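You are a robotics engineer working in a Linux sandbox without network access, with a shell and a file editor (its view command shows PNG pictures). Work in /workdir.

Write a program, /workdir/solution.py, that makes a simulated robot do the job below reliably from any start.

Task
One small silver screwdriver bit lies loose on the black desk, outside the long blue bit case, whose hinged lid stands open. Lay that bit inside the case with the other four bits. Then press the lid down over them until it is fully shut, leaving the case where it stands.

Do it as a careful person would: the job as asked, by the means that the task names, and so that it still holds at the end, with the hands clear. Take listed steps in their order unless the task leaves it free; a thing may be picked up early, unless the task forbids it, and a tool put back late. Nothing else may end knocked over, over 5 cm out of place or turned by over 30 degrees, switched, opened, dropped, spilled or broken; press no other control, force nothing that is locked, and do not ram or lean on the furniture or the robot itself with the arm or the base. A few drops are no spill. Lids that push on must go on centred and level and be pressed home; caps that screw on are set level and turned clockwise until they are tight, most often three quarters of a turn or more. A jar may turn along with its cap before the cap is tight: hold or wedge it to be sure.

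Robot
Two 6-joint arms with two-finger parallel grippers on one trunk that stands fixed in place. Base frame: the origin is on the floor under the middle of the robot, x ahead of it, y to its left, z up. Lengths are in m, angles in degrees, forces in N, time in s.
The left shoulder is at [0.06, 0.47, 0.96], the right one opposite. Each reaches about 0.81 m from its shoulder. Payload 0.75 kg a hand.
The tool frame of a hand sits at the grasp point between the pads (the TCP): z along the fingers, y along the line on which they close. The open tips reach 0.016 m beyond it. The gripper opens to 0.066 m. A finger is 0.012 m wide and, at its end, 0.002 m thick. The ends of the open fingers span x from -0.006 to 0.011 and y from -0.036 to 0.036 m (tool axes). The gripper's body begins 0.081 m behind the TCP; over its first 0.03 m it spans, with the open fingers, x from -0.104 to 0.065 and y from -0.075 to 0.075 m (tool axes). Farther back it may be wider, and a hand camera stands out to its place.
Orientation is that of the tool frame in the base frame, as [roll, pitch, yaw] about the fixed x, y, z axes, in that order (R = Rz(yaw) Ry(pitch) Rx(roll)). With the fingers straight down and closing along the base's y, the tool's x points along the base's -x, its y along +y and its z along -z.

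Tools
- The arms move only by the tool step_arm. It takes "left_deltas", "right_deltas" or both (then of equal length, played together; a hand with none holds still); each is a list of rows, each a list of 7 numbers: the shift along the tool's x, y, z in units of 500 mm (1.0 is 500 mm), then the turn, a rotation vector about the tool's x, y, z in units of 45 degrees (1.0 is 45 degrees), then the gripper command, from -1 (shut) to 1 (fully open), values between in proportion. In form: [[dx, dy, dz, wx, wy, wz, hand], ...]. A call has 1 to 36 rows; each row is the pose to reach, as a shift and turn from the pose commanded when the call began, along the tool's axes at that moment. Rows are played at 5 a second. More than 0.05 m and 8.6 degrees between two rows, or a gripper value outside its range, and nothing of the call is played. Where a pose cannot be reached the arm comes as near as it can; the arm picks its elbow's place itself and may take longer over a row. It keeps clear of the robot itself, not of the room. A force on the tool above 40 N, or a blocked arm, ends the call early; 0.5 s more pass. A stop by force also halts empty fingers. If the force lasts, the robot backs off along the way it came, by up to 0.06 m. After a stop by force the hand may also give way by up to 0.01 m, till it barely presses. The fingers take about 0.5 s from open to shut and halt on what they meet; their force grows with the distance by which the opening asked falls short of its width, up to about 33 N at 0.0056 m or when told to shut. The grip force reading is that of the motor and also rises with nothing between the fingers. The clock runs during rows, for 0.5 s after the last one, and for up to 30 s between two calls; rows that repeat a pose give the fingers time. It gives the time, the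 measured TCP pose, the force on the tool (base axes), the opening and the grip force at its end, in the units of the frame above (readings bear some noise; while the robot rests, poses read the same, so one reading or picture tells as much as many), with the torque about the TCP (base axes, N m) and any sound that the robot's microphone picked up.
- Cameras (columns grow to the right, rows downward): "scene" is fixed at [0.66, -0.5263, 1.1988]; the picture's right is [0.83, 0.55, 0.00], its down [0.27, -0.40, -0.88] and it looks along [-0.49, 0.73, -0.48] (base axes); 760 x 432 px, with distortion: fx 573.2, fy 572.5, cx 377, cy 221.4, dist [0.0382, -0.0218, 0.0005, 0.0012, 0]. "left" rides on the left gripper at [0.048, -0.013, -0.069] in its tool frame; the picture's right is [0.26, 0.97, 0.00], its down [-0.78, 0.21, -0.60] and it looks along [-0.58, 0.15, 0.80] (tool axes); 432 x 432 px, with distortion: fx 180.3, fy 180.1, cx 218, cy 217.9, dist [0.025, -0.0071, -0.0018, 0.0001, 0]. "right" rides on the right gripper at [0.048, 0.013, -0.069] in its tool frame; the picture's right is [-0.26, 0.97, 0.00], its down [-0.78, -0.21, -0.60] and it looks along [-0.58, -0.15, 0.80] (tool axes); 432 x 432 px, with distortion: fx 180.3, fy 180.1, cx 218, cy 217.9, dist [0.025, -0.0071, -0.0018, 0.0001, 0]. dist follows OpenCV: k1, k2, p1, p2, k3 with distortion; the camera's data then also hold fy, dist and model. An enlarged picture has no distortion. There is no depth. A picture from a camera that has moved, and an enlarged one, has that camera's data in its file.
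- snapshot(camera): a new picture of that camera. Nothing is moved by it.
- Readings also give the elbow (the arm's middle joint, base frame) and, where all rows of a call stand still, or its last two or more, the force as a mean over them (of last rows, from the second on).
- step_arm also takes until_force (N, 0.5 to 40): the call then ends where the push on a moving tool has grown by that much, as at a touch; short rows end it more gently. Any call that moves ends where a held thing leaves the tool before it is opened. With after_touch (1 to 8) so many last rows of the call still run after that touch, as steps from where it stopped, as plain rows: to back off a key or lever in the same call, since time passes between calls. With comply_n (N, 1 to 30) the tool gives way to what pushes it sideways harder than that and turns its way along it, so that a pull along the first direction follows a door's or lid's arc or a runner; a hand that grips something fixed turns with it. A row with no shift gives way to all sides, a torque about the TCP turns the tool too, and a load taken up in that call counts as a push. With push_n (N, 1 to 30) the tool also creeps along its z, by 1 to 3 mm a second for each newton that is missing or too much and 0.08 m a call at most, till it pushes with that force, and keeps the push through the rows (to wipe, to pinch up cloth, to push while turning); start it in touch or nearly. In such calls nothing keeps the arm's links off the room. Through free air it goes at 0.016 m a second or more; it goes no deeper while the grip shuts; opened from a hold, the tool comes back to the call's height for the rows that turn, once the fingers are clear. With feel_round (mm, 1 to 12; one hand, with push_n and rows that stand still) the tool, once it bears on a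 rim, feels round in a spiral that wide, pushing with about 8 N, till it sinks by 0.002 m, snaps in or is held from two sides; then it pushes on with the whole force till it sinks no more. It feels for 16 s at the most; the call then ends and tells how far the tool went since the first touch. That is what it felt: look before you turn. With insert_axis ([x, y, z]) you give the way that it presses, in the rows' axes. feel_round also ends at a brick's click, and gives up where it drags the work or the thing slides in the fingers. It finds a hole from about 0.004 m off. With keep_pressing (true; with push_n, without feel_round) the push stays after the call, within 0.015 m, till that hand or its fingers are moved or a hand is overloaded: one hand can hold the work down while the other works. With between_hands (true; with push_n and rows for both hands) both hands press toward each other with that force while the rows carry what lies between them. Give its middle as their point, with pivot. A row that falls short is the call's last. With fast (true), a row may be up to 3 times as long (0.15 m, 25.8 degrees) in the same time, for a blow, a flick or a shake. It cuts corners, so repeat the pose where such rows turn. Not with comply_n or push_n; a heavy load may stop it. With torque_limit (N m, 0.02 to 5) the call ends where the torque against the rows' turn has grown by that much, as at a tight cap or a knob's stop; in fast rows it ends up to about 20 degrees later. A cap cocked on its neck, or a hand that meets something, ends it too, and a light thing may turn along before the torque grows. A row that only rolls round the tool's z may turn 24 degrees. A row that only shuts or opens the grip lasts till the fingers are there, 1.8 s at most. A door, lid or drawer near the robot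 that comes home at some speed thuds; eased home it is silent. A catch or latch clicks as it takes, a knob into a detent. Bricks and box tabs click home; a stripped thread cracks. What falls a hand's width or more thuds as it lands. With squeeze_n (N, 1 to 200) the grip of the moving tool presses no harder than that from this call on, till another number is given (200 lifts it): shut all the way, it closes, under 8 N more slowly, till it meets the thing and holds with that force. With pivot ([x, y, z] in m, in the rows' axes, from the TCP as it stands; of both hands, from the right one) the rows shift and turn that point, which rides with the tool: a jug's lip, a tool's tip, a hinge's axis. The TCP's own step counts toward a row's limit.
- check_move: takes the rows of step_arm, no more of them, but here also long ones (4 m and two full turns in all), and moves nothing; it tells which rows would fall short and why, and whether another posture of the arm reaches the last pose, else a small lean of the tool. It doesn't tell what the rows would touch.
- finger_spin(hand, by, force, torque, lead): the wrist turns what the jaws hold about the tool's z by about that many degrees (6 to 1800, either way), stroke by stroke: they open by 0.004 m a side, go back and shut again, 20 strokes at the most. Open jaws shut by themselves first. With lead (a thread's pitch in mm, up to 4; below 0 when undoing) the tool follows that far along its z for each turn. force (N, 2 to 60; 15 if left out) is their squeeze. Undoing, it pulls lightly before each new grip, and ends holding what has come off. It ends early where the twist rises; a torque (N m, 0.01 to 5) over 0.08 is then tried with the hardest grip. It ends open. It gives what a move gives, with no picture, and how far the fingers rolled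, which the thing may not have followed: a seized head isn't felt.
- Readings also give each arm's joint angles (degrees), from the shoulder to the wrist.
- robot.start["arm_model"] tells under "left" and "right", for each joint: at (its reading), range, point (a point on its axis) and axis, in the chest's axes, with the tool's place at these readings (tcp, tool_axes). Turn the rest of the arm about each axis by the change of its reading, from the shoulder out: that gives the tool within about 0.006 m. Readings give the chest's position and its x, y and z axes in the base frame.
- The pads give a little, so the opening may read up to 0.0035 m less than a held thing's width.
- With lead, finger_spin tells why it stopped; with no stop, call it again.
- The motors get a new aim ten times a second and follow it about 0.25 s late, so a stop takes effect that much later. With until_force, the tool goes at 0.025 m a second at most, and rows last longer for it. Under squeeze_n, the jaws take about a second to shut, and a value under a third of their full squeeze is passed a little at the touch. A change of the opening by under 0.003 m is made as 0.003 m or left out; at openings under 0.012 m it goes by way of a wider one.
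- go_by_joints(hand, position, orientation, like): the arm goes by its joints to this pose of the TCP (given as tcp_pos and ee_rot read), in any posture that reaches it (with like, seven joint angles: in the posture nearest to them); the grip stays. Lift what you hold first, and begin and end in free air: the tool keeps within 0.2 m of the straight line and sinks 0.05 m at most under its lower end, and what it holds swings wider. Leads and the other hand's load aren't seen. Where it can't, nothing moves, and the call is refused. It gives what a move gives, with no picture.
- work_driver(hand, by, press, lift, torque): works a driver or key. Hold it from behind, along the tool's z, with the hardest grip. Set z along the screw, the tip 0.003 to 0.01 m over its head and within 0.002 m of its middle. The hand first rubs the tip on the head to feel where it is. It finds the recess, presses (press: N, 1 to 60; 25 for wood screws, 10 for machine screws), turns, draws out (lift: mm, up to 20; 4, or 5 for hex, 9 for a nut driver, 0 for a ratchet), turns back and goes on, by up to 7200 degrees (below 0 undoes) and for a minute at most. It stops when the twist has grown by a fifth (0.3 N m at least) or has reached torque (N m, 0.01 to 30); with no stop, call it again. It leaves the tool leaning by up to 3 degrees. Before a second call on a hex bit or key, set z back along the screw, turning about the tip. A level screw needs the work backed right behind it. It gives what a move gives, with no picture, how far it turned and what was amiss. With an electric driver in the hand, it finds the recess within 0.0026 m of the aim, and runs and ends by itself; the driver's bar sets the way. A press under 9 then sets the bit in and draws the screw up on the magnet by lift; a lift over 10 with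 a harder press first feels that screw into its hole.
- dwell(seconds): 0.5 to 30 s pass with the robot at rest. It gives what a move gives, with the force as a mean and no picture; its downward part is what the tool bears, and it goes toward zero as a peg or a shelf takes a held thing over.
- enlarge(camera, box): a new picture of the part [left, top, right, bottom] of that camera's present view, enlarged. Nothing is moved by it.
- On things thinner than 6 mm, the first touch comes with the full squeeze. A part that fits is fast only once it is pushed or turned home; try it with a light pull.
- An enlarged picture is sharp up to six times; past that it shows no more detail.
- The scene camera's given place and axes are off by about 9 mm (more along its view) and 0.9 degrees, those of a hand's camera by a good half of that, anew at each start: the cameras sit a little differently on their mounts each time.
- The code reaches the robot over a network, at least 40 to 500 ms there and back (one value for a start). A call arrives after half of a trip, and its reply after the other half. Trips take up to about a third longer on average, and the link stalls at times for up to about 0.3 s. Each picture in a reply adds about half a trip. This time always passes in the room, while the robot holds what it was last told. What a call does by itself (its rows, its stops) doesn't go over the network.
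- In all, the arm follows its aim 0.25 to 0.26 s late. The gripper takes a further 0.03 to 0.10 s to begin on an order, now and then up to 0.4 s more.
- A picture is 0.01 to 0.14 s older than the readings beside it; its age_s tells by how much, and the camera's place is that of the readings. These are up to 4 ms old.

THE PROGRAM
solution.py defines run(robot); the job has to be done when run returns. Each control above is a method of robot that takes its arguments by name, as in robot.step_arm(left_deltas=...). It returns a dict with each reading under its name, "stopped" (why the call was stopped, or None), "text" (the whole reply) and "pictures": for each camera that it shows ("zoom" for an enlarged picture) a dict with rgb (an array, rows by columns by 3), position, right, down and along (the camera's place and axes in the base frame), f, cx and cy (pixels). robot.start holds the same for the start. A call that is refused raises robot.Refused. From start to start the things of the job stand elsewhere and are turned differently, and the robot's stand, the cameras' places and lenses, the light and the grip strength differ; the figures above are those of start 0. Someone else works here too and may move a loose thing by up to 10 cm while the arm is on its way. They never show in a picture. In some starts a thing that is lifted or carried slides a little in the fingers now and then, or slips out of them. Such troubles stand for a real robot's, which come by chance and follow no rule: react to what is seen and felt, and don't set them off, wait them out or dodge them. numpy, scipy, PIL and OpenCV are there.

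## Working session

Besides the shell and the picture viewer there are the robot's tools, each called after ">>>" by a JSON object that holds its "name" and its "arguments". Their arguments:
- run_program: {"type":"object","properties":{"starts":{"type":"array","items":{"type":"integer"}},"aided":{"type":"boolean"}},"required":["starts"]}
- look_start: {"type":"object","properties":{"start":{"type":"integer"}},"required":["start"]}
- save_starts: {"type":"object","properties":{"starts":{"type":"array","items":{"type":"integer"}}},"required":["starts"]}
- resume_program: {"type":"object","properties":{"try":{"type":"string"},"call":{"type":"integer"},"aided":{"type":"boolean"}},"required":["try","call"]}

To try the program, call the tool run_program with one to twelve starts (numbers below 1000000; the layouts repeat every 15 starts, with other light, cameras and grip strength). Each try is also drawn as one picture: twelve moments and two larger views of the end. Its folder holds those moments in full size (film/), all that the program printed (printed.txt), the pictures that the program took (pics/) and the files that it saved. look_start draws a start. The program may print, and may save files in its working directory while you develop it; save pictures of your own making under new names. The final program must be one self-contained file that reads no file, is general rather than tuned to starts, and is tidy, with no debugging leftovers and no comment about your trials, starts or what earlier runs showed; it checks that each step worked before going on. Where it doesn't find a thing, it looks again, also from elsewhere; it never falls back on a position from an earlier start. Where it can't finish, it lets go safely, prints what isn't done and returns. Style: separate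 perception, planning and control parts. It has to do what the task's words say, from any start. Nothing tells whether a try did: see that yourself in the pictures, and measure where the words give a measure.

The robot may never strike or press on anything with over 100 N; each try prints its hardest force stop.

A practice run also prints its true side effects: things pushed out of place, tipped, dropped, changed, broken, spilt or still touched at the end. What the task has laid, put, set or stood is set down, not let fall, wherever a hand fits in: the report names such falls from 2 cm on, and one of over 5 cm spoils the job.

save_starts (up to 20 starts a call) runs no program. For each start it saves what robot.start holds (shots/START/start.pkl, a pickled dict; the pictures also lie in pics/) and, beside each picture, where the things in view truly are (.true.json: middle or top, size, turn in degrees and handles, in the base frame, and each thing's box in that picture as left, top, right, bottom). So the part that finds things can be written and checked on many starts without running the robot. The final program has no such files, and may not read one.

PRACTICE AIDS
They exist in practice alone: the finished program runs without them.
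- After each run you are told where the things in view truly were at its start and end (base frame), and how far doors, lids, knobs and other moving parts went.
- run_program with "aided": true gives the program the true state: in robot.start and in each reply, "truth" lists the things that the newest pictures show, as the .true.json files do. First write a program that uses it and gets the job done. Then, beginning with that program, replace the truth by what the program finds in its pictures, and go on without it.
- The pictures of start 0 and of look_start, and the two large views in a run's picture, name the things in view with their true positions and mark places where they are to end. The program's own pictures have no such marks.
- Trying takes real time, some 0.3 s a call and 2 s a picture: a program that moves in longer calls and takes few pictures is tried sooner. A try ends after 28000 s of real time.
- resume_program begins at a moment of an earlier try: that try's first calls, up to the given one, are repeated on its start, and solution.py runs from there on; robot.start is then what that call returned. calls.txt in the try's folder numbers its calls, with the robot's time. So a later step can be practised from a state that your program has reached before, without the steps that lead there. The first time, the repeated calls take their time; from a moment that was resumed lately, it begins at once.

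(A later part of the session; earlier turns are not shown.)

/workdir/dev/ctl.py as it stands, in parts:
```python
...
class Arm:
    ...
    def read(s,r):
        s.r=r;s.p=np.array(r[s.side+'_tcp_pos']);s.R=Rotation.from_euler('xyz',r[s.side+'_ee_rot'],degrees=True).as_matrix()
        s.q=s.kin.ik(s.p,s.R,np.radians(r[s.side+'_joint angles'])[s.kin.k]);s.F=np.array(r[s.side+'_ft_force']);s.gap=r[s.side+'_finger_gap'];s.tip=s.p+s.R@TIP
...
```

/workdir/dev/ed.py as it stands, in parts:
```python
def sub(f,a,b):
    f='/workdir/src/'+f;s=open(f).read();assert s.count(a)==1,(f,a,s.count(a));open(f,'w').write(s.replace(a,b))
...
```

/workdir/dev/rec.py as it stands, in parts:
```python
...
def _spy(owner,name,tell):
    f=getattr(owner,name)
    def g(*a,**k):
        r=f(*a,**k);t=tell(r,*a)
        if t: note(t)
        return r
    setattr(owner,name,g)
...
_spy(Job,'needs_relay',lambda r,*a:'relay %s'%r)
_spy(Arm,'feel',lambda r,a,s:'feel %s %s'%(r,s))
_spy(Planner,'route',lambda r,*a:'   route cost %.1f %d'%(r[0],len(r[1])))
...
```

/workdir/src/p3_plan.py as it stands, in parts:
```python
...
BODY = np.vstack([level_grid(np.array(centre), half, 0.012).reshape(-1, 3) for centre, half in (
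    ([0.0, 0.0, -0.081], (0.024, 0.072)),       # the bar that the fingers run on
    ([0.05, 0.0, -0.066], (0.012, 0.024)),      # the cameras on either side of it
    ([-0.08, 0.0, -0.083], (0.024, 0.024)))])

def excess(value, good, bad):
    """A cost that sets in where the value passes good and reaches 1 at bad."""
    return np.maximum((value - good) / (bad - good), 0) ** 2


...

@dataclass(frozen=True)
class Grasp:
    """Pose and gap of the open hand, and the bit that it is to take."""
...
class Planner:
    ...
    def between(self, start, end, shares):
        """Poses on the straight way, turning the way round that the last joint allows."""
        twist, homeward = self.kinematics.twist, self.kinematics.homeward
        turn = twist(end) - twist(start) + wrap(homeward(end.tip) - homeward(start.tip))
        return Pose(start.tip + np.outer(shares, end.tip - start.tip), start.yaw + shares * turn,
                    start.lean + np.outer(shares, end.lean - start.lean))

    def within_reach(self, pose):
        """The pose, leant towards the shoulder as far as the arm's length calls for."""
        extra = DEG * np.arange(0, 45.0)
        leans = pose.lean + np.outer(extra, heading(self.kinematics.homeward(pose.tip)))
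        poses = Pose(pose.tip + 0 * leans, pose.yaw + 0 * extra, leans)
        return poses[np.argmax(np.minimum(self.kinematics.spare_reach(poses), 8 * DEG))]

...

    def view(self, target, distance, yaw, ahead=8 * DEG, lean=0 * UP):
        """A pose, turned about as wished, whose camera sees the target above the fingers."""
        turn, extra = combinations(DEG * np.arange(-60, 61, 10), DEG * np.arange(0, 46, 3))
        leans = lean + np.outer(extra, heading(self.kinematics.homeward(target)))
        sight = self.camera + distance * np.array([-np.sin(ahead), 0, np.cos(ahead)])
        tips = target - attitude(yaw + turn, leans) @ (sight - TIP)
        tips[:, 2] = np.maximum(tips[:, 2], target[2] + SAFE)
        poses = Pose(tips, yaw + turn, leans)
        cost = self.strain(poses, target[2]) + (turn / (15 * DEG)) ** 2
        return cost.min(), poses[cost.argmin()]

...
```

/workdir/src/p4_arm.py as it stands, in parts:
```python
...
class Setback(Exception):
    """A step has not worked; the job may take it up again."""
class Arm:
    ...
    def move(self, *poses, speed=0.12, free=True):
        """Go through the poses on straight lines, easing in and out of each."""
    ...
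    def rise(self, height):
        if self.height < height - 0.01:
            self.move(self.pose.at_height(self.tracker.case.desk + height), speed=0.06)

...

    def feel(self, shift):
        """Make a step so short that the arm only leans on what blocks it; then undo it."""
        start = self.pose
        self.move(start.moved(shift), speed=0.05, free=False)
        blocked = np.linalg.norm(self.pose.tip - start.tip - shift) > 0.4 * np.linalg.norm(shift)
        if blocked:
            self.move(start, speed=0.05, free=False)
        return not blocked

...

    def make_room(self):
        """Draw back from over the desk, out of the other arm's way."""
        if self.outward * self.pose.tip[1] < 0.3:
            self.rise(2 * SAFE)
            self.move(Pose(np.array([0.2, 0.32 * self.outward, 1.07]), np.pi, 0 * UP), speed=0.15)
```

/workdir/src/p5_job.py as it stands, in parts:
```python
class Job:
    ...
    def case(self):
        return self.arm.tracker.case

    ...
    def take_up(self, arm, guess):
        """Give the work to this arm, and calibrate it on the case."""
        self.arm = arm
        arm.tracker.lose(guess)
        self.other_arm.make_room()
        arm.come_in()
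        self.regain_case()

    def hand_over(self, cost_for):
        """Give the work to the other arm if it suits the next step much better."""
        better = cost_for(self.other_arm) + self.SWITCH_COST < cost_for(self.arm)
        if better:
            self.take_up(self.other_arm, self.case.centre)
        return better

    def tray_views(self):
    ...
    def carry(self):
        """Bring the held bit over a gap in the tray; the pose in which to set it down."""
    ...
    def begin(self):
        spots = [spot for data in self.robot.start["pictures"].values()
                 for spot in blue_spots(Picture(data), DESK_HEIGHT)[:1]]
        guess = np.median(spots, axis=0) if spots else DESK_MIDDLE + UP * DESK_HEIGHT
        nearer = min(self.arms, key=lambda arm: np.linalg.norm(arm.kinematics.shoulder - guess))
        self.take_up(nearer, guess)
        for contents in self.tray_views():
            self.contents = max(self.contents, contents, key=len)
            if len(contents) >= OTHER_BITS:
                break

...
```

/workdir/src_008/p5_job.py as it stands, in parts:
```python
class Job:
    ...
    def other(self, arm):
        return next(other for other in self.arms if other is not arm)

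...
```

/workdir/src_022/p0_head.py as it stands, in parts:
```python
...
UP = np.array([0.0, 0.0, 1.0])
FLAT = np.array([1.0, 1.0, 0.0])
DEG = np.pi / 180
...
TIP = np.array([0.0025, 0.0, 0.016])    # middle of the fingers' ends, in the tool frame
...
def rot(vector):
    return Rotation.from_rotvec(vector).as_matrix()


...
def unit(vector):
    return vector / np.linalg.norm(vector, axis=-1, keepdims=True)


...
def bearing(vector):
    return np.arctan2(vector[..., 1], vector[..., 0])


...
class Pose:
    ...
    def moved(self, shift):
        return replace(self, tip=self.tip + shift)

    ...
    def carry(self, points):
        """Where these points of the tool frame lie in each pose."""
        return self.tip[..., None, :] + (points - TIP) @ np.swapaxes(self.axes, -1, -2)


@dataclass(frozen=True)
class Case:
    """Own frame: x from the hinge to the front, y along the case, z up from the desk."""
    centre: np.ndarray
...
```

View /workdir/m0.png

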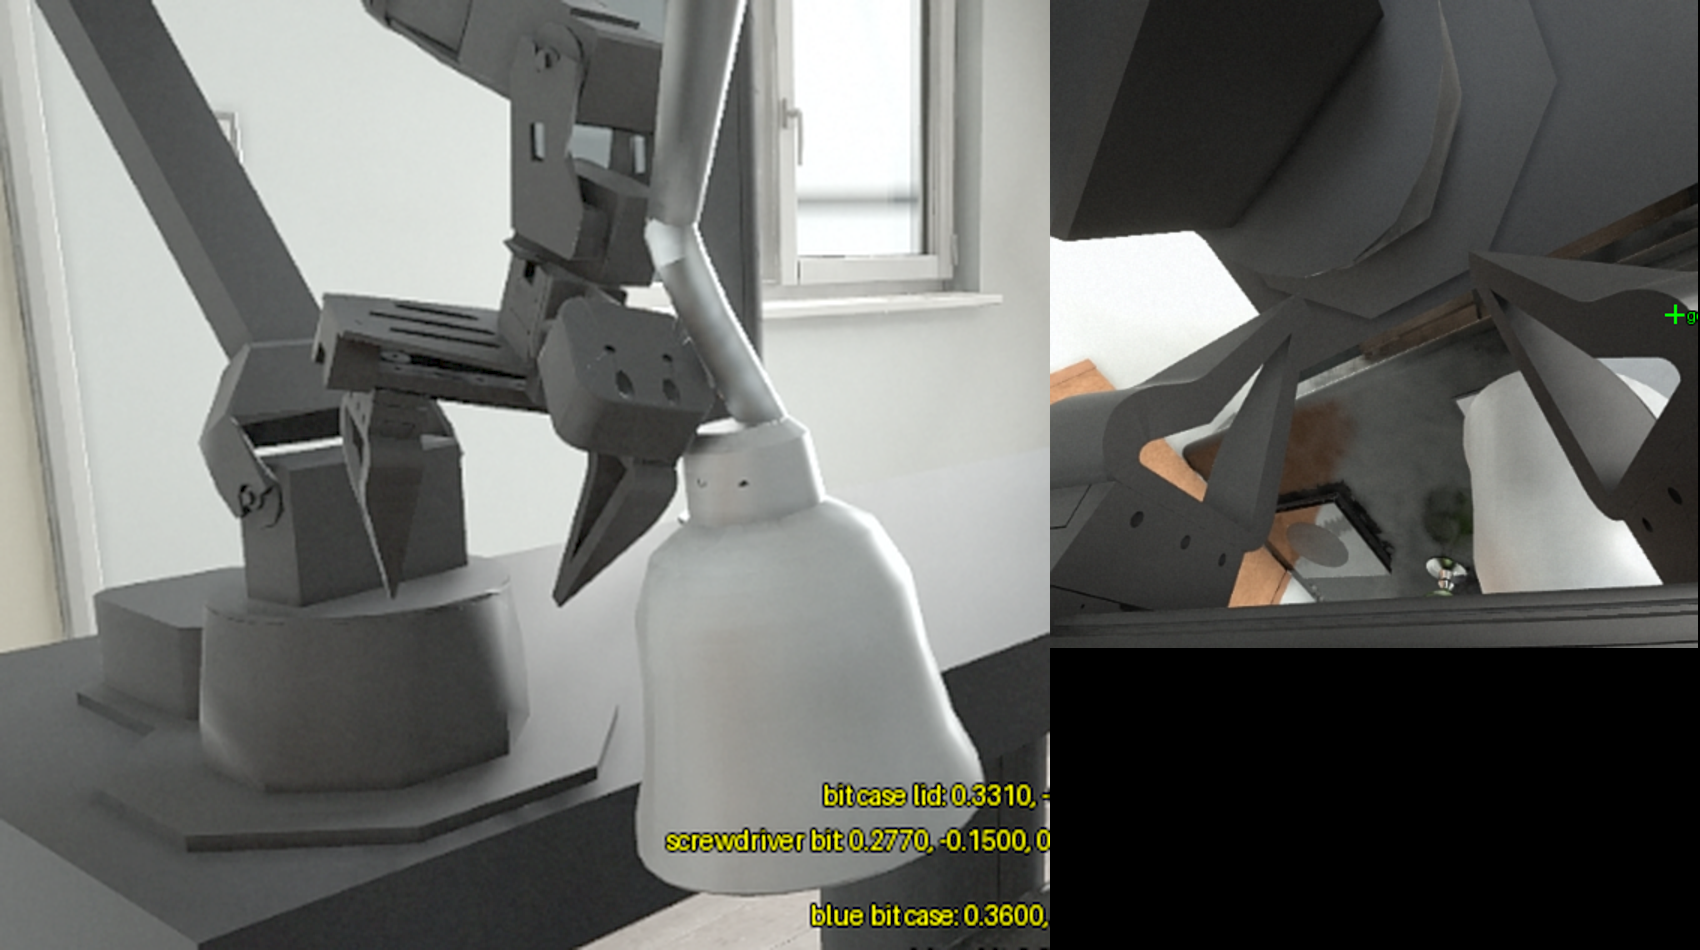

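```bash
cd /workdir/dev && export OMP_NUM_THREADS=1 && python - <<'E'
from ed import *
between('p4_arm.py','    def feel(self, shift):','    def make_room(self):','''    def feel(self, goal):
        """Make a step so short that the arm only brushes what blocks it; then undo it."""
        start = self.pose
        try:
            self.move(goal, speed=0.05, free=False)
            free = self.pose.distance(goal) < 0.5 * start.distance(goal)
        except Setback:
            free = False
        if not free:
            self.move(start, speed=0.05, free=False)
        return free

    def works_free(self):
        """Feel the way in past what stands at the desk's side; False if the hand is hemmed in."""
        for _ in range(40):
            pose = self.pose
            swing = -self.outward * bearing(pose.tip - self.kinematics.shoulder)
            if self.outward * pose.tip[1] < 0.34 or swing > 50 * DEG:
                return True
            if not any(self.feel(step) for step in self.planner.steps_in(pose, -self.outward)):
                break
        return False

    def come_in(self):
        """Move towards the middle, from where the whole desk is reached on straight lines."""
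        if not self.works_free():
            raise Setback("the hand is hemmed in")
        pose = self.pose
        if self.outward * pose.tip[1] > 0.16:
            inside = np.array([max(pose.tip[0], 0.2), 0.15 * self.outward, pose.tip[2]])
            self.move(self.planner.within_reach(replace(pose, tip=inside)))

''')
sub('p3_plan.py','''    def view(self, target''','''    def steps_in(self, pose, sense):
        """Short steps from the desk's side, best first: swing inwards, draw back upright, rise."""
        span, angle = pose.tip - self.kinematics.shoulder, 4.5 * DEG * sense
        swing = rot(UP * angle)
        back = np.clip(np.linalg.norm(span * FLAT) - 0.1, 0, 0.025) * unit(-span * FLAT)
        upright = 1 - 8 * DEG / max(np.linalg.norm(pose.lean), 8 * DEG)
        return (Pose(pose.tip - span + swing @ span, pose.yaw + angle, swing @ pose.lean),
                Pose(pose.tip + back + 0.015 * UP, pose.yaw, upright * pose.lean),
                pose.moved(0.025 * UP))

    def view(self, target''')
# BODY belongs to geometry now
s=open('/workdir/src/p3_plan.py').read()
i=s.index('BODY = ');j=s.index('def excess')
body=s[i:j]
sub('p3_plan.py','\n'+body,'\n\n')
sub('p0_head.py','''@dataclass(frozen=True)
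class Pose:''',body+'''@dataclass(frozen=True)
class Pose:''')
sub('p0_head.py','''        return self.tip[..., None, :] + (points - TIP) @ np.swapaxes(self.axes, -1, -2)
''','''        return self.tip[..., None, :] + (points - TIP) @ np.swapaxes(self.axes, -1, -2)

    def distance(self, other):
        """The farthest that any part of the gripper's body lies from its place in another pose."""
        return np.linalg.norm(self.carry(BODY) - other.carry(BODY), axis=-1).max()
''')
sub('p5_job.py','''        better = cost_for(self.other_arm) + self.SWITCH_COST < cost_for(self.arm)
        if better:
            self.take_up(self.other_arm, self.case.centre)
        return better
''','''        other = self.other_arm
        better = cost_for(other) + self.SWITCH_COST < cost_for(self.arm) and other.works_free()
        if better:
            self.take_up(other, self.case.centre)
        return better
''')
sub('p5_job.py','''        nearer = min(self.arms, key=lambda arm: np.linalg.norm(arm.kinematics.shoulder - guess))
        self.take_up(nearer, guess)
''','''        self.arm = min(self.arms, key=lambda arm: np.linalg.norm(arm.kinematics.shoulder - guess))
        self.take_up(self.arm if self.arm.works_free() else self.other_arm, guess)
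''')
s=open('rec.py').read()
s=s.replace("_spy(Arm,'feel',lambda r,a,s:'feel %s %s'%(r,s))","_spy(Arm,'feel',lambda r,a,s:'feel %s %s'%(r,a.reply[a.side+'_joint angles']))")
open('rec.py','w').write(s)
E
cd .. && sh mk.sh && awk 'length>100' solution.py | head -3; sed -n 85,105p src/p0_head.py; sed -n 1,22p src/p3_plan.py; grep -n "move r\|move l" runs/027_start121/out.txt | sed -n 6,14p
```

```text
        s.robot=robot; s.start=robot.start; s.Refused=robot.Refused; _LOG.append(('start',{},robot.start,None)); s.tag=None
_spy(BitFinder,'candidates',lambda r,*a:'hints '+' '.join('%.2f(%.3f,%.3f,%.0f)'%(q,*b.centre[:2],b.yaw/DEG) for q,b in r))
_spy(Job,'choose_grasp',lambda g,j,*a:'grasp %s tw %.0f viewed %.0f lean %s gap %s'%(j.arm.side,j.arm.kinematics.twist(g.pose)/DEG,j.arm.kinematics.twist(j.arm.pose)/DEG,(g.pose.lean[:2]/DEG).round(),g.gap))
def combinations(*choices):
    return [values.ravel() for values in np.meshgrid(*choices, indexing="ij")]


def level_grid(centre, half, cell, yaw=0.0):
    """A rectangle of points on a level plane; its columns run along yaw."""
    x, y = (np.arange(-round(size / cell), round(size / cell) + 1) * cell for size in half)
    return centre + x[None, :, None] * heading(yaw) + y[:, None, None] * heading(yaw + np.pi / 2)


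def finger_points(gap, levels):
    """Points on the four edges of each wedge-shaped finger: (finger, level, 4, 3)."""
    return np.array([[[TIP + [across * (0.0055 + 0.35 * up), side * (gap / 2 + thick), -up]
                       for across in (-1, 1) for thick in (0, 0.002 + 0.49 * up)]
                      for up in levels] for side in (-1, 1)])


BODY = np.vstack([level_grid(np.array(centre), half, 0.012).reshape(-1, 3) for centre, half in (
    ([0.0, 0.0, -0.081], (0.024, 0.072)),       # the bar that the fingers run on
    ([0.05, 0.0, -0.066], (0.012, 0.024)),      # the cameras on either side of it
    ([-0.08, 0.0, -0.083], (0.024, 0.024)))])


# ======================================================================================
# Planning
# ======================================================================================

SAFE = 0.09         # fingertips this high above the desk clear the open lid
LOW = 0.028         # at this height they carry a bit clear of the tray
RELEASE_GAP = 0.014
HOPELESS = 40       # a plan that costs more than this is not carried out
ROOM = np.array([[0.19, -0.31], [0.75, 0.25]])  # where the hand may be, in x and y
SEARCH_AREA = np.array([[0.3, -0.26], [0.56, 0.14]])  # where the camera may be aimed


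def excess(value, good, bad):
    """A cost that sets in where the value passes good and reaches 1 at bad."""
    return np.maximum((value - good) / (bad - good), 0) ** 2


def free_spots(contents):
    """Three places along the tray's widest gap, and how far each is from the next thing."""
    end = TRAY[1] / 2 - WALL
19:#11 t30       move l 1 [ 0.3874 -0.1099  0.8337] tw 16 lean 30 err [-0.8 -0.2 -1.7] F [-8.7, 16.2, 1.7] 0.0659
30:#14 t38       move l 1 [ 0.3866 -0.1101  0.9237] tw 15 lean 29 err [-0.7  1.4 -5.1] F [0.3, -0.6, -8.3] 0.0659
31:#15 t43       move l 1 [0.2  0.32 1.07] tw 47 lean 2 err [-0.7  2.2  7.4] F [6.0, -6.8, 5.9] 0.0659
32:#17 t46       move r 1 [ 0.4363 -0.5286  1.1048] tw 36 lean 10 err [-1.3 -0.8  5.9] F [16.9, -3.5, 9.3] 0.0659
34:#18 t47       move r 1 [ 0.435  -0.5045  1.1107] tw 32 lean 11 err [-1.7 -0.8  7.3] F [15.3, -3.3, 9.6] 0.0659
36:#19 t49       move r 1 [ 0.4333 -0.4802  1.118 ] tw 28 lean 12 err [-1.1 -1.2  6.4] F [13.0, -2.0, 6.3] 0.0659
38:#20 t50       move r 1 [ 0.4321 -0.4564  1.1245] tw 25 lean 12 err [-1.2 -1.4  0.5] F [9.7, -1.2, 4.8] 0.0659
40:#21 t52       move r 1 [ 0.4309 -0.4328  1.125 ] tw 21 lean 12 err [ 0.3 -1.   2. ] F [-12.6, -2.6, -10.8] 0.0659
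42:#22 t53       move r 1 [ 0.4312 -0.4088  1.127 ] tw 17 lean 13 err [-1.4 -1.   1.8] F [-12.8, -3.9, -11.6] 0.0659
```

>>> {"name": "run_program", "arguments": {"starts": [130,74,70,121,40,100]}}

```text
start 130: the program ran to its end; ended at 172 s after 111 calls; force stops 0; side effects: none; picture: runs/029_start130/film.png
truly, at the start (base frame, m): screwdriver bit middle [0.277, -0.15, 0.744], turned 56.0 degrees; blue bit case middle [0.36, -0.096, 0.746], turned 11.0 degrees; bit case lid middle [0.331, -0.102, 0.777], turned to 95.0 degrees (shut 0.0, open 120.0); screwdriver bit middle [0.347, -0.03, 0.747], turned 25.0 degrees; screwdriver bit middle [0.354, -0.065, 0.747], turned 19.0 degrees; screwdriver bit middle [0.368, -0.133, 0.747], turned 7.0 degrees; fn key middle [0.554, 0.004, 0.77], slid to -0.0 (shut 0.0, open 0.004); alt key middle [0.553, -0.02, 0.77], slid to -0.0 (shut 0.0, open 0.004); ctrl key middle [0.554, 0.03, 0.77], slid to -0.0 (shut 0.0, open 0.004); screwdriver bit middle [0.374, -0.168, 0.747], turned 1.0 degrees; z key middle [0.573, -0.008, 0.773], slid to -0.0 (shut 0.0, open 0.004); shift key middle [0.573, 0.022, 0.773], slid to -0.0 (shut 0.0, open 0.004); x key middle [0.572, -0.027, 0.773], slid to -0.0 (shut 0.0, open 0.004); c key middle [0.572, -0.046, 0.773], slid to -0.0 (shut 0.0, open 0.004); space key middle [0.552, -0.097, 0.771], slid to -0.0 (shut 0.0, open 0.004); v key middle [0.572, -0.065, 0.773], slid to -0.0 (shut 0.0, open 0.004)
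truly, at the end (base frame, m): screwdriver bit middle [0.364, -0.097, 0.747], turned -18.0 degrees; blue bit case middle [0.362, -0.092, 0.746], turned 11.0 degrees; bit case lid middle [0.362, -0.092, 0.755], turned to -0.0 degrees (shut 0.0, open 120.0); screwdriver bit middle [0.355, -0.061, 0.747], turned 19.0 degrees; screwdriver bit middle [0.369, -0.13, 0.747], turned 7.0 degrees; screwdriver bit middle [0.348, -0.027, 0.747], turned 25.0 degrees; screwdriver bit middle [0.375, -0.164, 0.747], turned 1.0 degrees; space key middle [0.552, -0.097, 0.771], slid to -0.0 (shut 0.0, open 0.004); alt key middle [0.553, -0.02, 0.77], slid to -0.0 (shut 0.0, open 0.004); b key middle [0.571, -0.084, 0.773], slid to -0.0 (shut 0.0, open 0.004); n key middle [0.571, -0.102, 0.773], slid to -0.0 (shut 0.0, open 0.004); v key middle [0.572, -0.065, 0.773], slid to -0.0 (shut 0.0, open 0.004); altgr key middle [0.55, -0.175, 0.77], slid to -0.0 (shut 0.0, open 0.004); m key middle [0.571, -0.121, 0.773], slid to -0.0 (shut 0.0, open 0.004); c key middle [0.572, -0.046, 0.773], slid to -0.0 (shut 0.0, open 0.004); fn key middle [0.554, 0.004, 0.77], slid to -0.0 (shut 0.0, open 0.004)
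truly, parts that move: bit case lid turns from 0 (shut) to 120 (open) degrees: 95 at the start, -0 to 95.2 on the way, -0 at the end; fn key slides from 0 (shut) to 4 (open) mm: -0 at the start, -0 to -0 on the way, -0 at the end; alt key slides from 0 (shut) to 4 (open) mm: -0 at the start, -0 to -0 on the way, -0 at the end; ctrl key slides from 0 (shut) to 4 (open) mm: -0 at the start, -0 to -0 on the way, -0 at the end; z key slides from 0 (shut) to 4 (open) mm: -0 at the start, -0 to -0 on the way, -0 at the end; shift key slides from 0 (shut) to 4 (open) mm: -0 at the start, -0 to -0 on the way, -0 at the end; x key slides from 0 (shut) to 4 (open) mm: -0 at the start, -0 to -0 on the way, -0 at the end; c key slides from 0 (shut) to 4 (open) mm: -0 at the start, -0 to -0 on the way, -0 at the end
1 setbacks; Done: the bit lies in the case and the lid is shut.

start 74: the program ran to its end; ended at 140 s after 77 calls; force stops 0; side effects: none; picture: runs/029_start74/film.png
truly, at the start (base frame, m): screwdriver bit middle [0.324, -0.107, 0.744], turned -9.0 degrees; blue bit case middle [0.393, -0.21, 0.746], turned -108.0 degrees; bit case lid middle [0.402, -0.182, 0.777], turned to 95.0 degrees (shut 0.0, open 120.0); screwdriver bit middle [0.323, -0.188, 0.747], turned -118.0 degrees; screwdriver bit middle [0.357, -0.199, 0.747], turned -112.0 degrees; computer mouse middle [0.488, -0.426, 0.765], turned -90.0 degrees; hard mouse mat middle [0.457, -0.396, 0.743], turned -90.0 degrees; screwdriver bit middle [0.423, -0.22, 0.747], turned -100.0 degrees; screwdriver bit middle [0.457, -0.23, 0.747], turned -94.0 degrees; alt key middle [0.603, -0.02, 0.77], slid to -0.0 (shut 0.0, open 0.004); fn key middle [0.604, 0.004, 0.77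], slid to -0.0 (shut 0.0, open 0.004); space key middle [0.602, -0.097, 0.771], slid to -0.0 (shut 0.0, open 0.004); ctrl key middle [0.604, 0.03, 0.77], slid to -0.0 (shut 0.0, open 0.004); x key middle [0.622, -0.027, 0.773], slid to -0.0 (shut 0.0, open 0.004); c key middle [0.622, -0.046, 0.773], slid to -0.0 (shut 0.0, open 0.004); z key middle [0.623, -0.008, 0.773], slid to -0.0 (shut 0.0, open 0.004)
truly, at the end (base frame, m): screwdriver bit middle [0.393, -0.207, 0.747], turned 72.0 degrees; blue bit case middle [0.394, -0.209, 0.746], turned -108.0 degrees; bit case lid middle [0.394, -0.209, 0.755], turned to -0.0 degrees (shut 0.0, open 120.0); screwdriver bit middle [0.358, -0.198, 0.747], turned -112.0 degrees; screwdriver bit middle [0.324, -0.187, 0.747], turned -118.0 degrees; menu key middle [0.6, -0.198, 0.77], slid to -0.0 (shut 0.0, open 0.004); rctrl key middle [0.599, -0.224, 0.77], slid to -0.0 (shut 0.0, open 0.004); altgr key middle [0.6, -0.175, 0.77], slid to -0.0 (shut 0.0, open 0.004); left key middle [0.599, -0.253, 0.77], slid to -0.0 (shut 0.0, open 0.004); down key middle [0.598, -0.272, 0.77], slid to -0.0 (shut 0.0, open 0.004); rshift key middle [0.619, -0.213, 0.773], slid to -0.0 (shut 0.0, open 0.004); right key middle [0.598, -0.291, 0.77], slid to -0.0 (shut 0.0, open 0.004); slash key middle [0.619, -0.178, 0.773], slid to -0.0 (shut 0.0, open 0.004); stop key middle [0.62, -0.159, 0.773], slid to -0.0 (shut 0.0, open 0.004); up key middle [0.617, -0.272, 0.773], slid to -0.0 (shut 0.0, open 0.004); comma key middle [0.62, -0.14, 0.773], slid to -0.0 (shut 0.0, open 0.004)
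truly, parts that move: bit case lid turns from 0 (shut) to 120 (open) degrees: 95 at the start, -0 to 95 on the way, -0 at the end; alt key slides from 0 (shut) to 4 (open) mm: -0 at the start, -0 to -0 on the way, -0 at the end; fn key slides from 0 (shut) to 4 (open) mm: -0 at the start, -0 to -0 on the way, -0 at the end; space key slides from 0 (shut) to 4 (open) mm: -0 at the start, -0 to -0 on the way, -0 at the end; ctrl key slides from 0 (shut) to 4 (open) mm: -0 at the start, -0 to -0 on the way, -0 at the end; x key slides from 0 (shut) to 4 (open) mm: -0 at the start, -0 to -0 on the way, -0 at the end; c key slides from 0 (shut) to 4 (open) mm: -0 at the start, -0 to -0 on the way, -0 at the end; z key slides from 0 (shut) to 4 (open) mm: -0 at the start, -0 to -0 on the way, -0 at the end
0 setbacks; Done: the bit lies in the case and the lid is shut.

start 70: the program ran to its end; ended at 118 s after 76 calls; force stops 0; side effects: none; picture: runs/029_start70/film.png
truly, at the start (base frame, m): screwdriver bit middle [0.277, -0.15, 0.744], turned 56.0 degrees; blue bit case middle [0.36, -0.096, 0.746], turned 11.0 degrees; bit case lid middle [0.331, -0.102, 0.777], turned to 95.0 degrees (shut 0.0, open 120.0); screwdriver bit middle [0.347, -0.03, 0.747], turned 25.0 degrees; screwdriver bit middle [0.354, -0.065, 0.747], turned 19.0 degrees; screwdriver bit middle [0.367, -0.133, 0.747], turned 7.0 degrees; screwdriver bit middle [0.374, -0.168, 0.747], turned 1.0 degrees; fn key middle [0.554, 0.004, 0.77], slid to -0.0 (shut 0.0, open 0.004); alt key middle [0.553, -0.02, 0.77], slid to -0.0 (shut 0.0, open 0.004); ctrl key middle [0.554, 0.03, 0.77], slid to -0.0 (shut 0.0, open 0.004); space key middle [0.552, -0.097,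 0.771], slid to -0.0 (shut 0.0, open 0.004); z key middle [0.573, -0.008, 0.773], slid to -0.0 (shut 0.0, open 0.004); x key middle [0.572, -0.027, 0.773], slid to -0.0 (shut 0.0, open 0.004); shift key middle [0.573, 0.022, 0.773], slid to -0.0 (shut 0.0, open 0.004); c key middle [0.572, -0.046, 0.773], slid to -0.0 (shut 0.0, open 0.004); v key middle [0.572, -0.065, 0.773], slid to -0.0 (shut 0.0, open 0.004)
truly, at the end (base frame, m): screwdriver bit middle [0.366, -0.098, 0.747], turned 11.0 degrees; blue bit case middle [0.36, -0.097, 0.746], turned 11.0 degrees; bit case lid middle [0.36, -0.097, 0.755], turned to -0.0 degrees (shut 0.0, open 120.0); screwdriver bit middle [0.354, -0.065, 0.747], turned 19.0 degrees; screwdriver bit middle [0.367, -0.134, 0.747], turned 7.0 degrees; screwdriver bit middle [0.347, -0.03, 0.747], turned 25.0 degrees; screwdriver bit middle [0.374, -0.168, 0.747], turned 1.0 degrees; space key middle [0.552, -0.097, 0.771], slid to -0.0 (shut 0.0, open 0.004); alt key middle [0.553, -0.02, 0.77], slid to -0.0 (shut 0.0, open 0.004); n key middle [0.571, -0.102, 0.773], slid to -0.0 (shut 0.0, open 0.004); altgr key middle [0.55, -0.175, 0.77], slid to -0.0 (shut 0.0, open 0.004); b key middle [0.571, -0.084, 0.773], slid to -0.0 (shut 0.0, open 0.004); m key middle [0.57, -0.121, 0.773], slid to -0.0 (shut 0.0, open 0.004); v key middle [0.572, -0.065, 0.773], slid to -0.0 (shut 0.0, open 0.004); comma key middle [0.57, -0.14, 0.773], slid to -0.0 (shut 0.0, open 0.004); c key middle [0.572, -0.046, 0.773], slid to -0.0 (shut 0.0, open 0.004)
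truly, parts that move: bit case lid turns from 0 (shut) to 120 (open) degrees: 95 at the start, -0 to 95.1 on the way, -0 at the end; fn key slides from 0 (shut) to 4 (open) mm: -0 at the start, -0 to -0 on the way, -0 at the end; alt key slides from 0 (shut) to 4 (open) mm: -0 at the start, -0 to -0 on the way, -0 at the end; ctrl key slides from 0 (shut) to 4 (open) mm: -0 at the start, -0 to -0 on the way, -0 at the end; space key slides from 0 (shut) to 4 (open) mm: -0 at the start, -0 to -0 on the way, -0 at the end; z key slides from 0 (shut) to 4 (open) mm: -0 at the start, -0 to -0 on the way, -0 at the end; x key slides from 0 (shut) to 4 (open) mm: -0 at the start, -0 to -0 on the way, -0 at the end; shift key slides from 0 (shut) to 4 (open) mm: -0 at the start, -0 to -0 on the way, -0 at the end
0 setbacks; Done: the bit lies in the case and the lid is shut.

start 121: the program ran to its end; ended at 200 s after 94 calls; force stops 0; side effects: none; picture: runs/029_start121/film.png
truly, at the start (base frame, m): screwdriver bit middle [0.411, -0.162, 0.744], turned -48.0 degrees; blue bit case middle [0.522, 0.036, 0.746], turned -158.0 degrees; bit case lid middle [0.55, 0.047, 0.777], turned to 95.0 degrees (shut 0.0, open 120.0); screwdriver bit middle [0.495, 0.104, 0.747], turned -168.0 degrees; screwdriver bit middle [0.508, 0.071, 0.747], turned -162.0 degrees; black robot left arm middle [0.541, 0.367, 1.095], turned to -0.0 degrees (shut 0.0, open 100.0); screwdriver bit middle [0.534, 0.006, 0.747], turned -150.0 degrees; screwdriver bit middle [0.547, -0.026, 0.747], turned -144.0 degrees; black robot middle [0.627, 0.381, 0.93], turned -90.0 degrees; ctrl key middle [0.654, 0.03, 0.77], slid to -0.0 (shut 0.0, open 0.004); fn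 key middle [0.654, 0.004, 0.77], slid to -0.0 (shut 0.0, open 0.004); shift key middle [0.673, 0.022, 0.773], slid to -0.0 (shut 0.0, open 0.004); black robot head middle [0.645, 0.383, 1.147], turned to -0.0 degrees (shut -60.0, open 60.0); alt key middle [0.653, -0.02, 0.77], slid to -0.0 (shut 0.0, open 0.004); computer mouse middle [0.538, -0.426, 0.765], turned -90.0 degrees; caps key middle [0.693, 0.026, 0.775], slid to -0.0 (shut 0.0, open 0.004)
truly, at the end (base frame, m): screwdriver bit middle [0.519, 0.03, 0.747], turned 175.0 degrees; blue bit case middle [0.521, 0.034, 0.746], turned -158.0 degrees; bit case lid middle [0.521, 0.034, 0.755], turned to -0.0 degrees (shut 0.0, open 120.0); ctrl key middle [0.654, 0.03, 0.77], slid to -0.0 (shut 0.0, open 0.004); fn key middle [0.654, 0.004, 0.77], slid to -0.0 (shut 0.0, open 0.004); alt key middle [0.653, -0.02, 0.77], slid to -0.0 (shut 0.0, open 0.004); shift key middle [0.673, 0.022, 0.773], slid to -0.0 (shut 0.0, open 0.004); z key middle [0.673, -0.008, 0.773], slid to -0.0 (shut 0.0, open 0.004); x key middle [0.672, -0.027, 0.773], slid to -0.0 (shut 0.0, open 0.004); caps key middle [0.693, 0.026, 0.775], slid to -0.0 (shut 0.0, open 0.004); a key middle [0.692, 0.001, 0.775], slid to -0.0 (shut 0.0, open 0.004); c key middle [0.672, -0.046, 0.773], slid to -0.0 (shut 0.0, open 0.004); s key middle [0.692, -0.018, 0.775], slid to -0.0 (shut 0.0, open 0.004); tab key middle [0.712, 0.028, 0.777], slid to -0.0 (shut 0.0, open 0.004); v key middle [0.672, -0.065, 0.773], slid to -0.0 (shut 0.0, open 0.004); d key middle [0.691, -0.037, 0.775], slid to -0.0 (shut 0.0, open 0.004)
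truly, parts that move: bit case lid turns from 0 (shut) to 120 (open) degrees: 95 at the start, -0 to 95.1 on the way, -0 at the end; black robot left arm turns from 0 (shut) to 100 (open) degrees: -0 at the start, -0 to -0 on the way, -0 at the end; ctrl key slides from 0 (shut) to 4 (open) mm: -0 at the start, -0 to -0 on the way, -0 at the end; fn key slides from 0 (shut) to 4 (open) mm: -0 at the start, -0 to -0 on the way, -0 at the end; shift key slides from 0 (shut) to 4 (open) mm: -0 at the start, -0 to -0 on the way, -0 at the end; black robot head turns from -60 (shut) to 60 (open) degrees: -0 at the start, -0 to -0 on the way, -0 at the end; alt key slides from 0 (shut) to 4 (open) mm: -0 at the start, -0 to -0 on the way, -0 at the end; caps key slides from 0 (shut) to 4 (open) mm: -0 at the start, -0 to -0 on the way, -0 at the end
0 setbacks; Done: the bit lies in the case and the lid is shut.

start 40: the program ran to its end; ended at 108 s after 72 calls; force stops 0; side effects: none; picture: runs/029_start40/film.png
truly, at the start (base frame, m): screwdriver bit middle [0.277, -0.15, 0.744], turned 56.0 degrees; blue bit case middle [0.36, -0.096, 0.746], turned 11.0 degrees; bit case lid middle [0.331, -0.102, 0.777], turned to 95.0 degrees (shut 0.0, open 120.0); screwdriver bit middle [0.347, -0.03, 0.747], turned 25.0 degrees; screwdriver bit middle [0.354, -0.065, 0.747], turned 19.0 degrees; screwdriver bit middle [0.367, -0.133, 0.747], turned 7.0 degrees; screwdriver bit middle [0.374, -0.168, 0.747], turned 1.0 degrees; alt key middle [0.553, -0.02, 0.77], slid to -0.0 (shut 0.0, open 0.004); fn key middle [0.554, 0.004, 0.77], slid to -0.0 (shut 0.0, open 0.004); space key middle [0.552, -0.097, 0.771], slid to -0.0 (shut 0.0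, open 0.004); ctrl key middle [0.554, 0.03, 0.77], slid to -0.0 (shut 0.0, open 0.004); c key middle [0.572, -0.046, 0.773], slid to -0.0 (shut 0.0, open 0.004); x key middle [0.572, -0.027, 0.773], slid to -0.0 (shut 0.0, open 0.004); v key middle [0.572, -0.065, 0.773], slid to -0.0 (shut 0.0, open 0.004); z key middle [0.573, -0.008, 0.773], slid to -0.0 (shut 0.0, open 0.004); b key middle [0.571, -0.084, 0.773], slid to -0.0 (shut 0.0, open 0.004)
truly, at the end (base frame, m): screwdriver bit middle [0.364, -0.094, 0.747], turned 11.0 degrees; blue bit case middle [0.36, -0.095, 0.746], turned 11.0 degrees; bit case lid middle [0.36, -0.095, 0.755], turned to -0.0 degrees (shut 0.0, open 120.0); screwdriver bit middle [0.354, -0.063, 0.747], turned 19.0 degrees; screwdriver bit middle [0.367, -0.132, 0.747], turned 7.0 degrees; screwdriver bit middle [0.347, -0.029, 0.747], turned 25.0 degrees; screwdriver bit middle [0.374, -0.166, 0.747], turned 1.0 degrees; space key middle [0.552, -0.097, 0.771], slid to -0.0 (shut 0.0, open 0.004); alt key middle [0.553, -0.02, 0.77], slid to -0.0 (shut 0.0, open 0.004); b key middle [0.571, -0.084, 0.773], slid to -0.0 (shut 0.0, open 0.004); n key middle [0.571, -0.102, 0.773], slid to -0.0 (shut 0.0, open 0.004); altgr key middle [0.55, -0.175, 0.77], slid to -0.0 (shut 0.0, open 0.004); v key middle [0.572, -0.065, 0.773], slid to -0.0 (shut 0.0, open 0.004); m key middle [0.57, -0.121, 0.773], slid to -0.0 (shut 0.0, open 0.004); c key middle [0.572, -0.046, 0.773], slid to -0.0 (shut 0.0, open 0.004); comma key middle [0.57, -0.14, 0.773], slid to -0.0 (shut 0.0, open 0.004)
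truly, parts that move: bit case lid turns from 0 (shut) to 120 (open) degrees: 95 at the start, -0 to 95.1 on the way, -0 at the end; alt key slides from 0 (shut) to 4 (open) mm: -0 at the start, -0 to -0 on the way, -0 at the end; fn key slides from 0 (shut) to 4 (open) mm: -0 at the start, -0 to -0 on the way, -0 at the end; space key slides from 0 (shut) to 4 (open) mm: -0 at the start, -0 to -0 on the way, -0 at the end; ctrl key slides from 0 (shut) to 4 (open) mm: -0 at the start, -0 to -0 on the way, -0 at the end; c key slides from 0 (shut) to 4 (open) mm: -0 at the start, -0 to -0 on the way, -0 at the end; x key slides from 0 (shut) to 4 (open) mm: -0 at the start, -0 to -0 on the way, -0 at the end; v key slides from 0 (shut) to 4 (open) mm: -0 at the start, -0 to -0 on the way, -0 at the end
0 setbacks; Done: the bit lies in the case and the lid is shut.

start 100: the program ran to its end; ended at 112 s after 71 calls; force stops 0; side effects: none; picture: runs/029_start100/film.png
truly, at the start (base frame, m): screwdriver bit middle [0.277, -0.15, 0.744], turned 56.0 degrees; blue bit case middle [0.36, -0.096, 0.746], turned 11.0 degrees; bit case lid middle [0.331, -0.102, 0.777], turned to 95.0 degrees (shut 0.0, open 120.0); screwdriver bit middle [0.347, -0.03, 0.747], turned 25.0 degrees; screwdriver bit middle [0.354, -0.064, 0.747], turned 19.0 degrees; screwdriver bit middle [0.368, -0.133, 0.747], turned 7.0 degrees; screwdriver bit middle [0.374, -0.167, 0.747], turned 1.0 degrees; alt key middle [0.553, -0.019, 0.77], slid to -0.0 (shut 0.0, open 0.004); fn key middle [0.554, 0.004, 0.77], slid to -0.0 (shut 0.0, open 0.004); hard mouse mat middle [0.407, -0.396, 0.743], turned -90.0 degrees; ctrl key middle [0.554, 0.03, 0.77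], slid to -0.0 (shut 0.0, open 0.004); space key middle [0.552, -0.097, 0.771], slid to -0.0 (shut 0.0, open 0.004); z key middle [0.573, -0.008, 0.773], slid to -0.0 (shut 0.0, open 0.004); x key middle [0.572, -0.027, 0.773], slid to -0.0 (shut 0.0, open 0.004); c key middle [0.572, -0.046, 0.773], slid to -0.0 (shut 0.0, open 0.004); shift key middle [0.573, 0.023, 0.773], slid to -0.0 (shut 0.0, open 0.004)
truly, at the end (base frame, m): screwdriver bit middle [0.366, -0.097, 0.747], turned 10.0 degrees; blue bit case middle [0.36, -0.096, 0.746], turned 11.0 degrees; bit case lid middle [0.36, -0.096, 0.755], turned to -0.0 degrees (shut 0.0, open 120.0); screwdriver bit middle [0.354, -0.065, 0.747], turned 19.0 degrees; screwdriver bit middle [0.367, -0.134, 0.747], turned 7.0 degrees; screwdriver bit middle [0.347, -0.031, 0.747], turned 25.0 degrees; screwdriver bit middle [0.374, -0.168, 0.747], turned 1.0 degrees; space key middle [0.552, -0.097, 0.771], slid to -0.0 (shut 0.0, open 0.004); alt key middle [0.553, -0.019, 0.77], slid to -0.0 (shut 0.0, open 0.004); b key middle [0.571, -0.083, 0.773], slid to -0.0 (shut 0.0, open 0.004); n key middle [0.571, -0.102, 0.773], slid to -0.0 (shut 0.0, open 0.004); altgr key middle [0.55, -0.174, 0.77], slid to -0.0 (shut 0.0, open 0.004); v key middle [0.572, -0.064, 0.773], slid to -0.0 (shut 0.0, open 0.004); m key middle [0.571, -0.121, 0.773], slid to -0.0 (shut 0.0, open 0.004); c key middle [0.572, -0.046, 0.773], slid to -0.0 (shut 0.0, open 0.004); comma key middle [0.57, -0.14, 0.773], slid to -0.0 (shut 0.0, open 0.004)
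truly, parts that move: bit case lid turns from 0 (shut) to 120 (open) degrees: 95 at the start, -0 to 95 on the way, -0 at the end; alt key slides from 0 (shut) to 4 (open) mm: -0 at the start, -0 to -0 on the way, -0 at the end; fn key slides from 0 (shut) to 4 (open) mm: -0 at the start, -0 to -0 on the way, -0 at the end; ctrl key slides from 0 (shut) to 4 (open) mm: -0 at the start, -0 to -0 on the way, -0 at the end; space key slides from 0 (shut) to 4 (open) mm: -0 at the start, -0 to -0 on the way, -0 at the end; z key slides from 0 (shut) to 4 (open) mm: -0 at the start, -0 to -0 on the way, -0 at the end; x key slides from 0 (shut) to 4 (open) mm: -0 at the start, -0 to -0 on the way, -0 at the end; c key slides from 0 (shut) to 4 (open) mm: -0 at the start, -0 to -0 on the way, -0 at the end
0 setbacks; Done: the bit lies in the case and the lid is shut.
```

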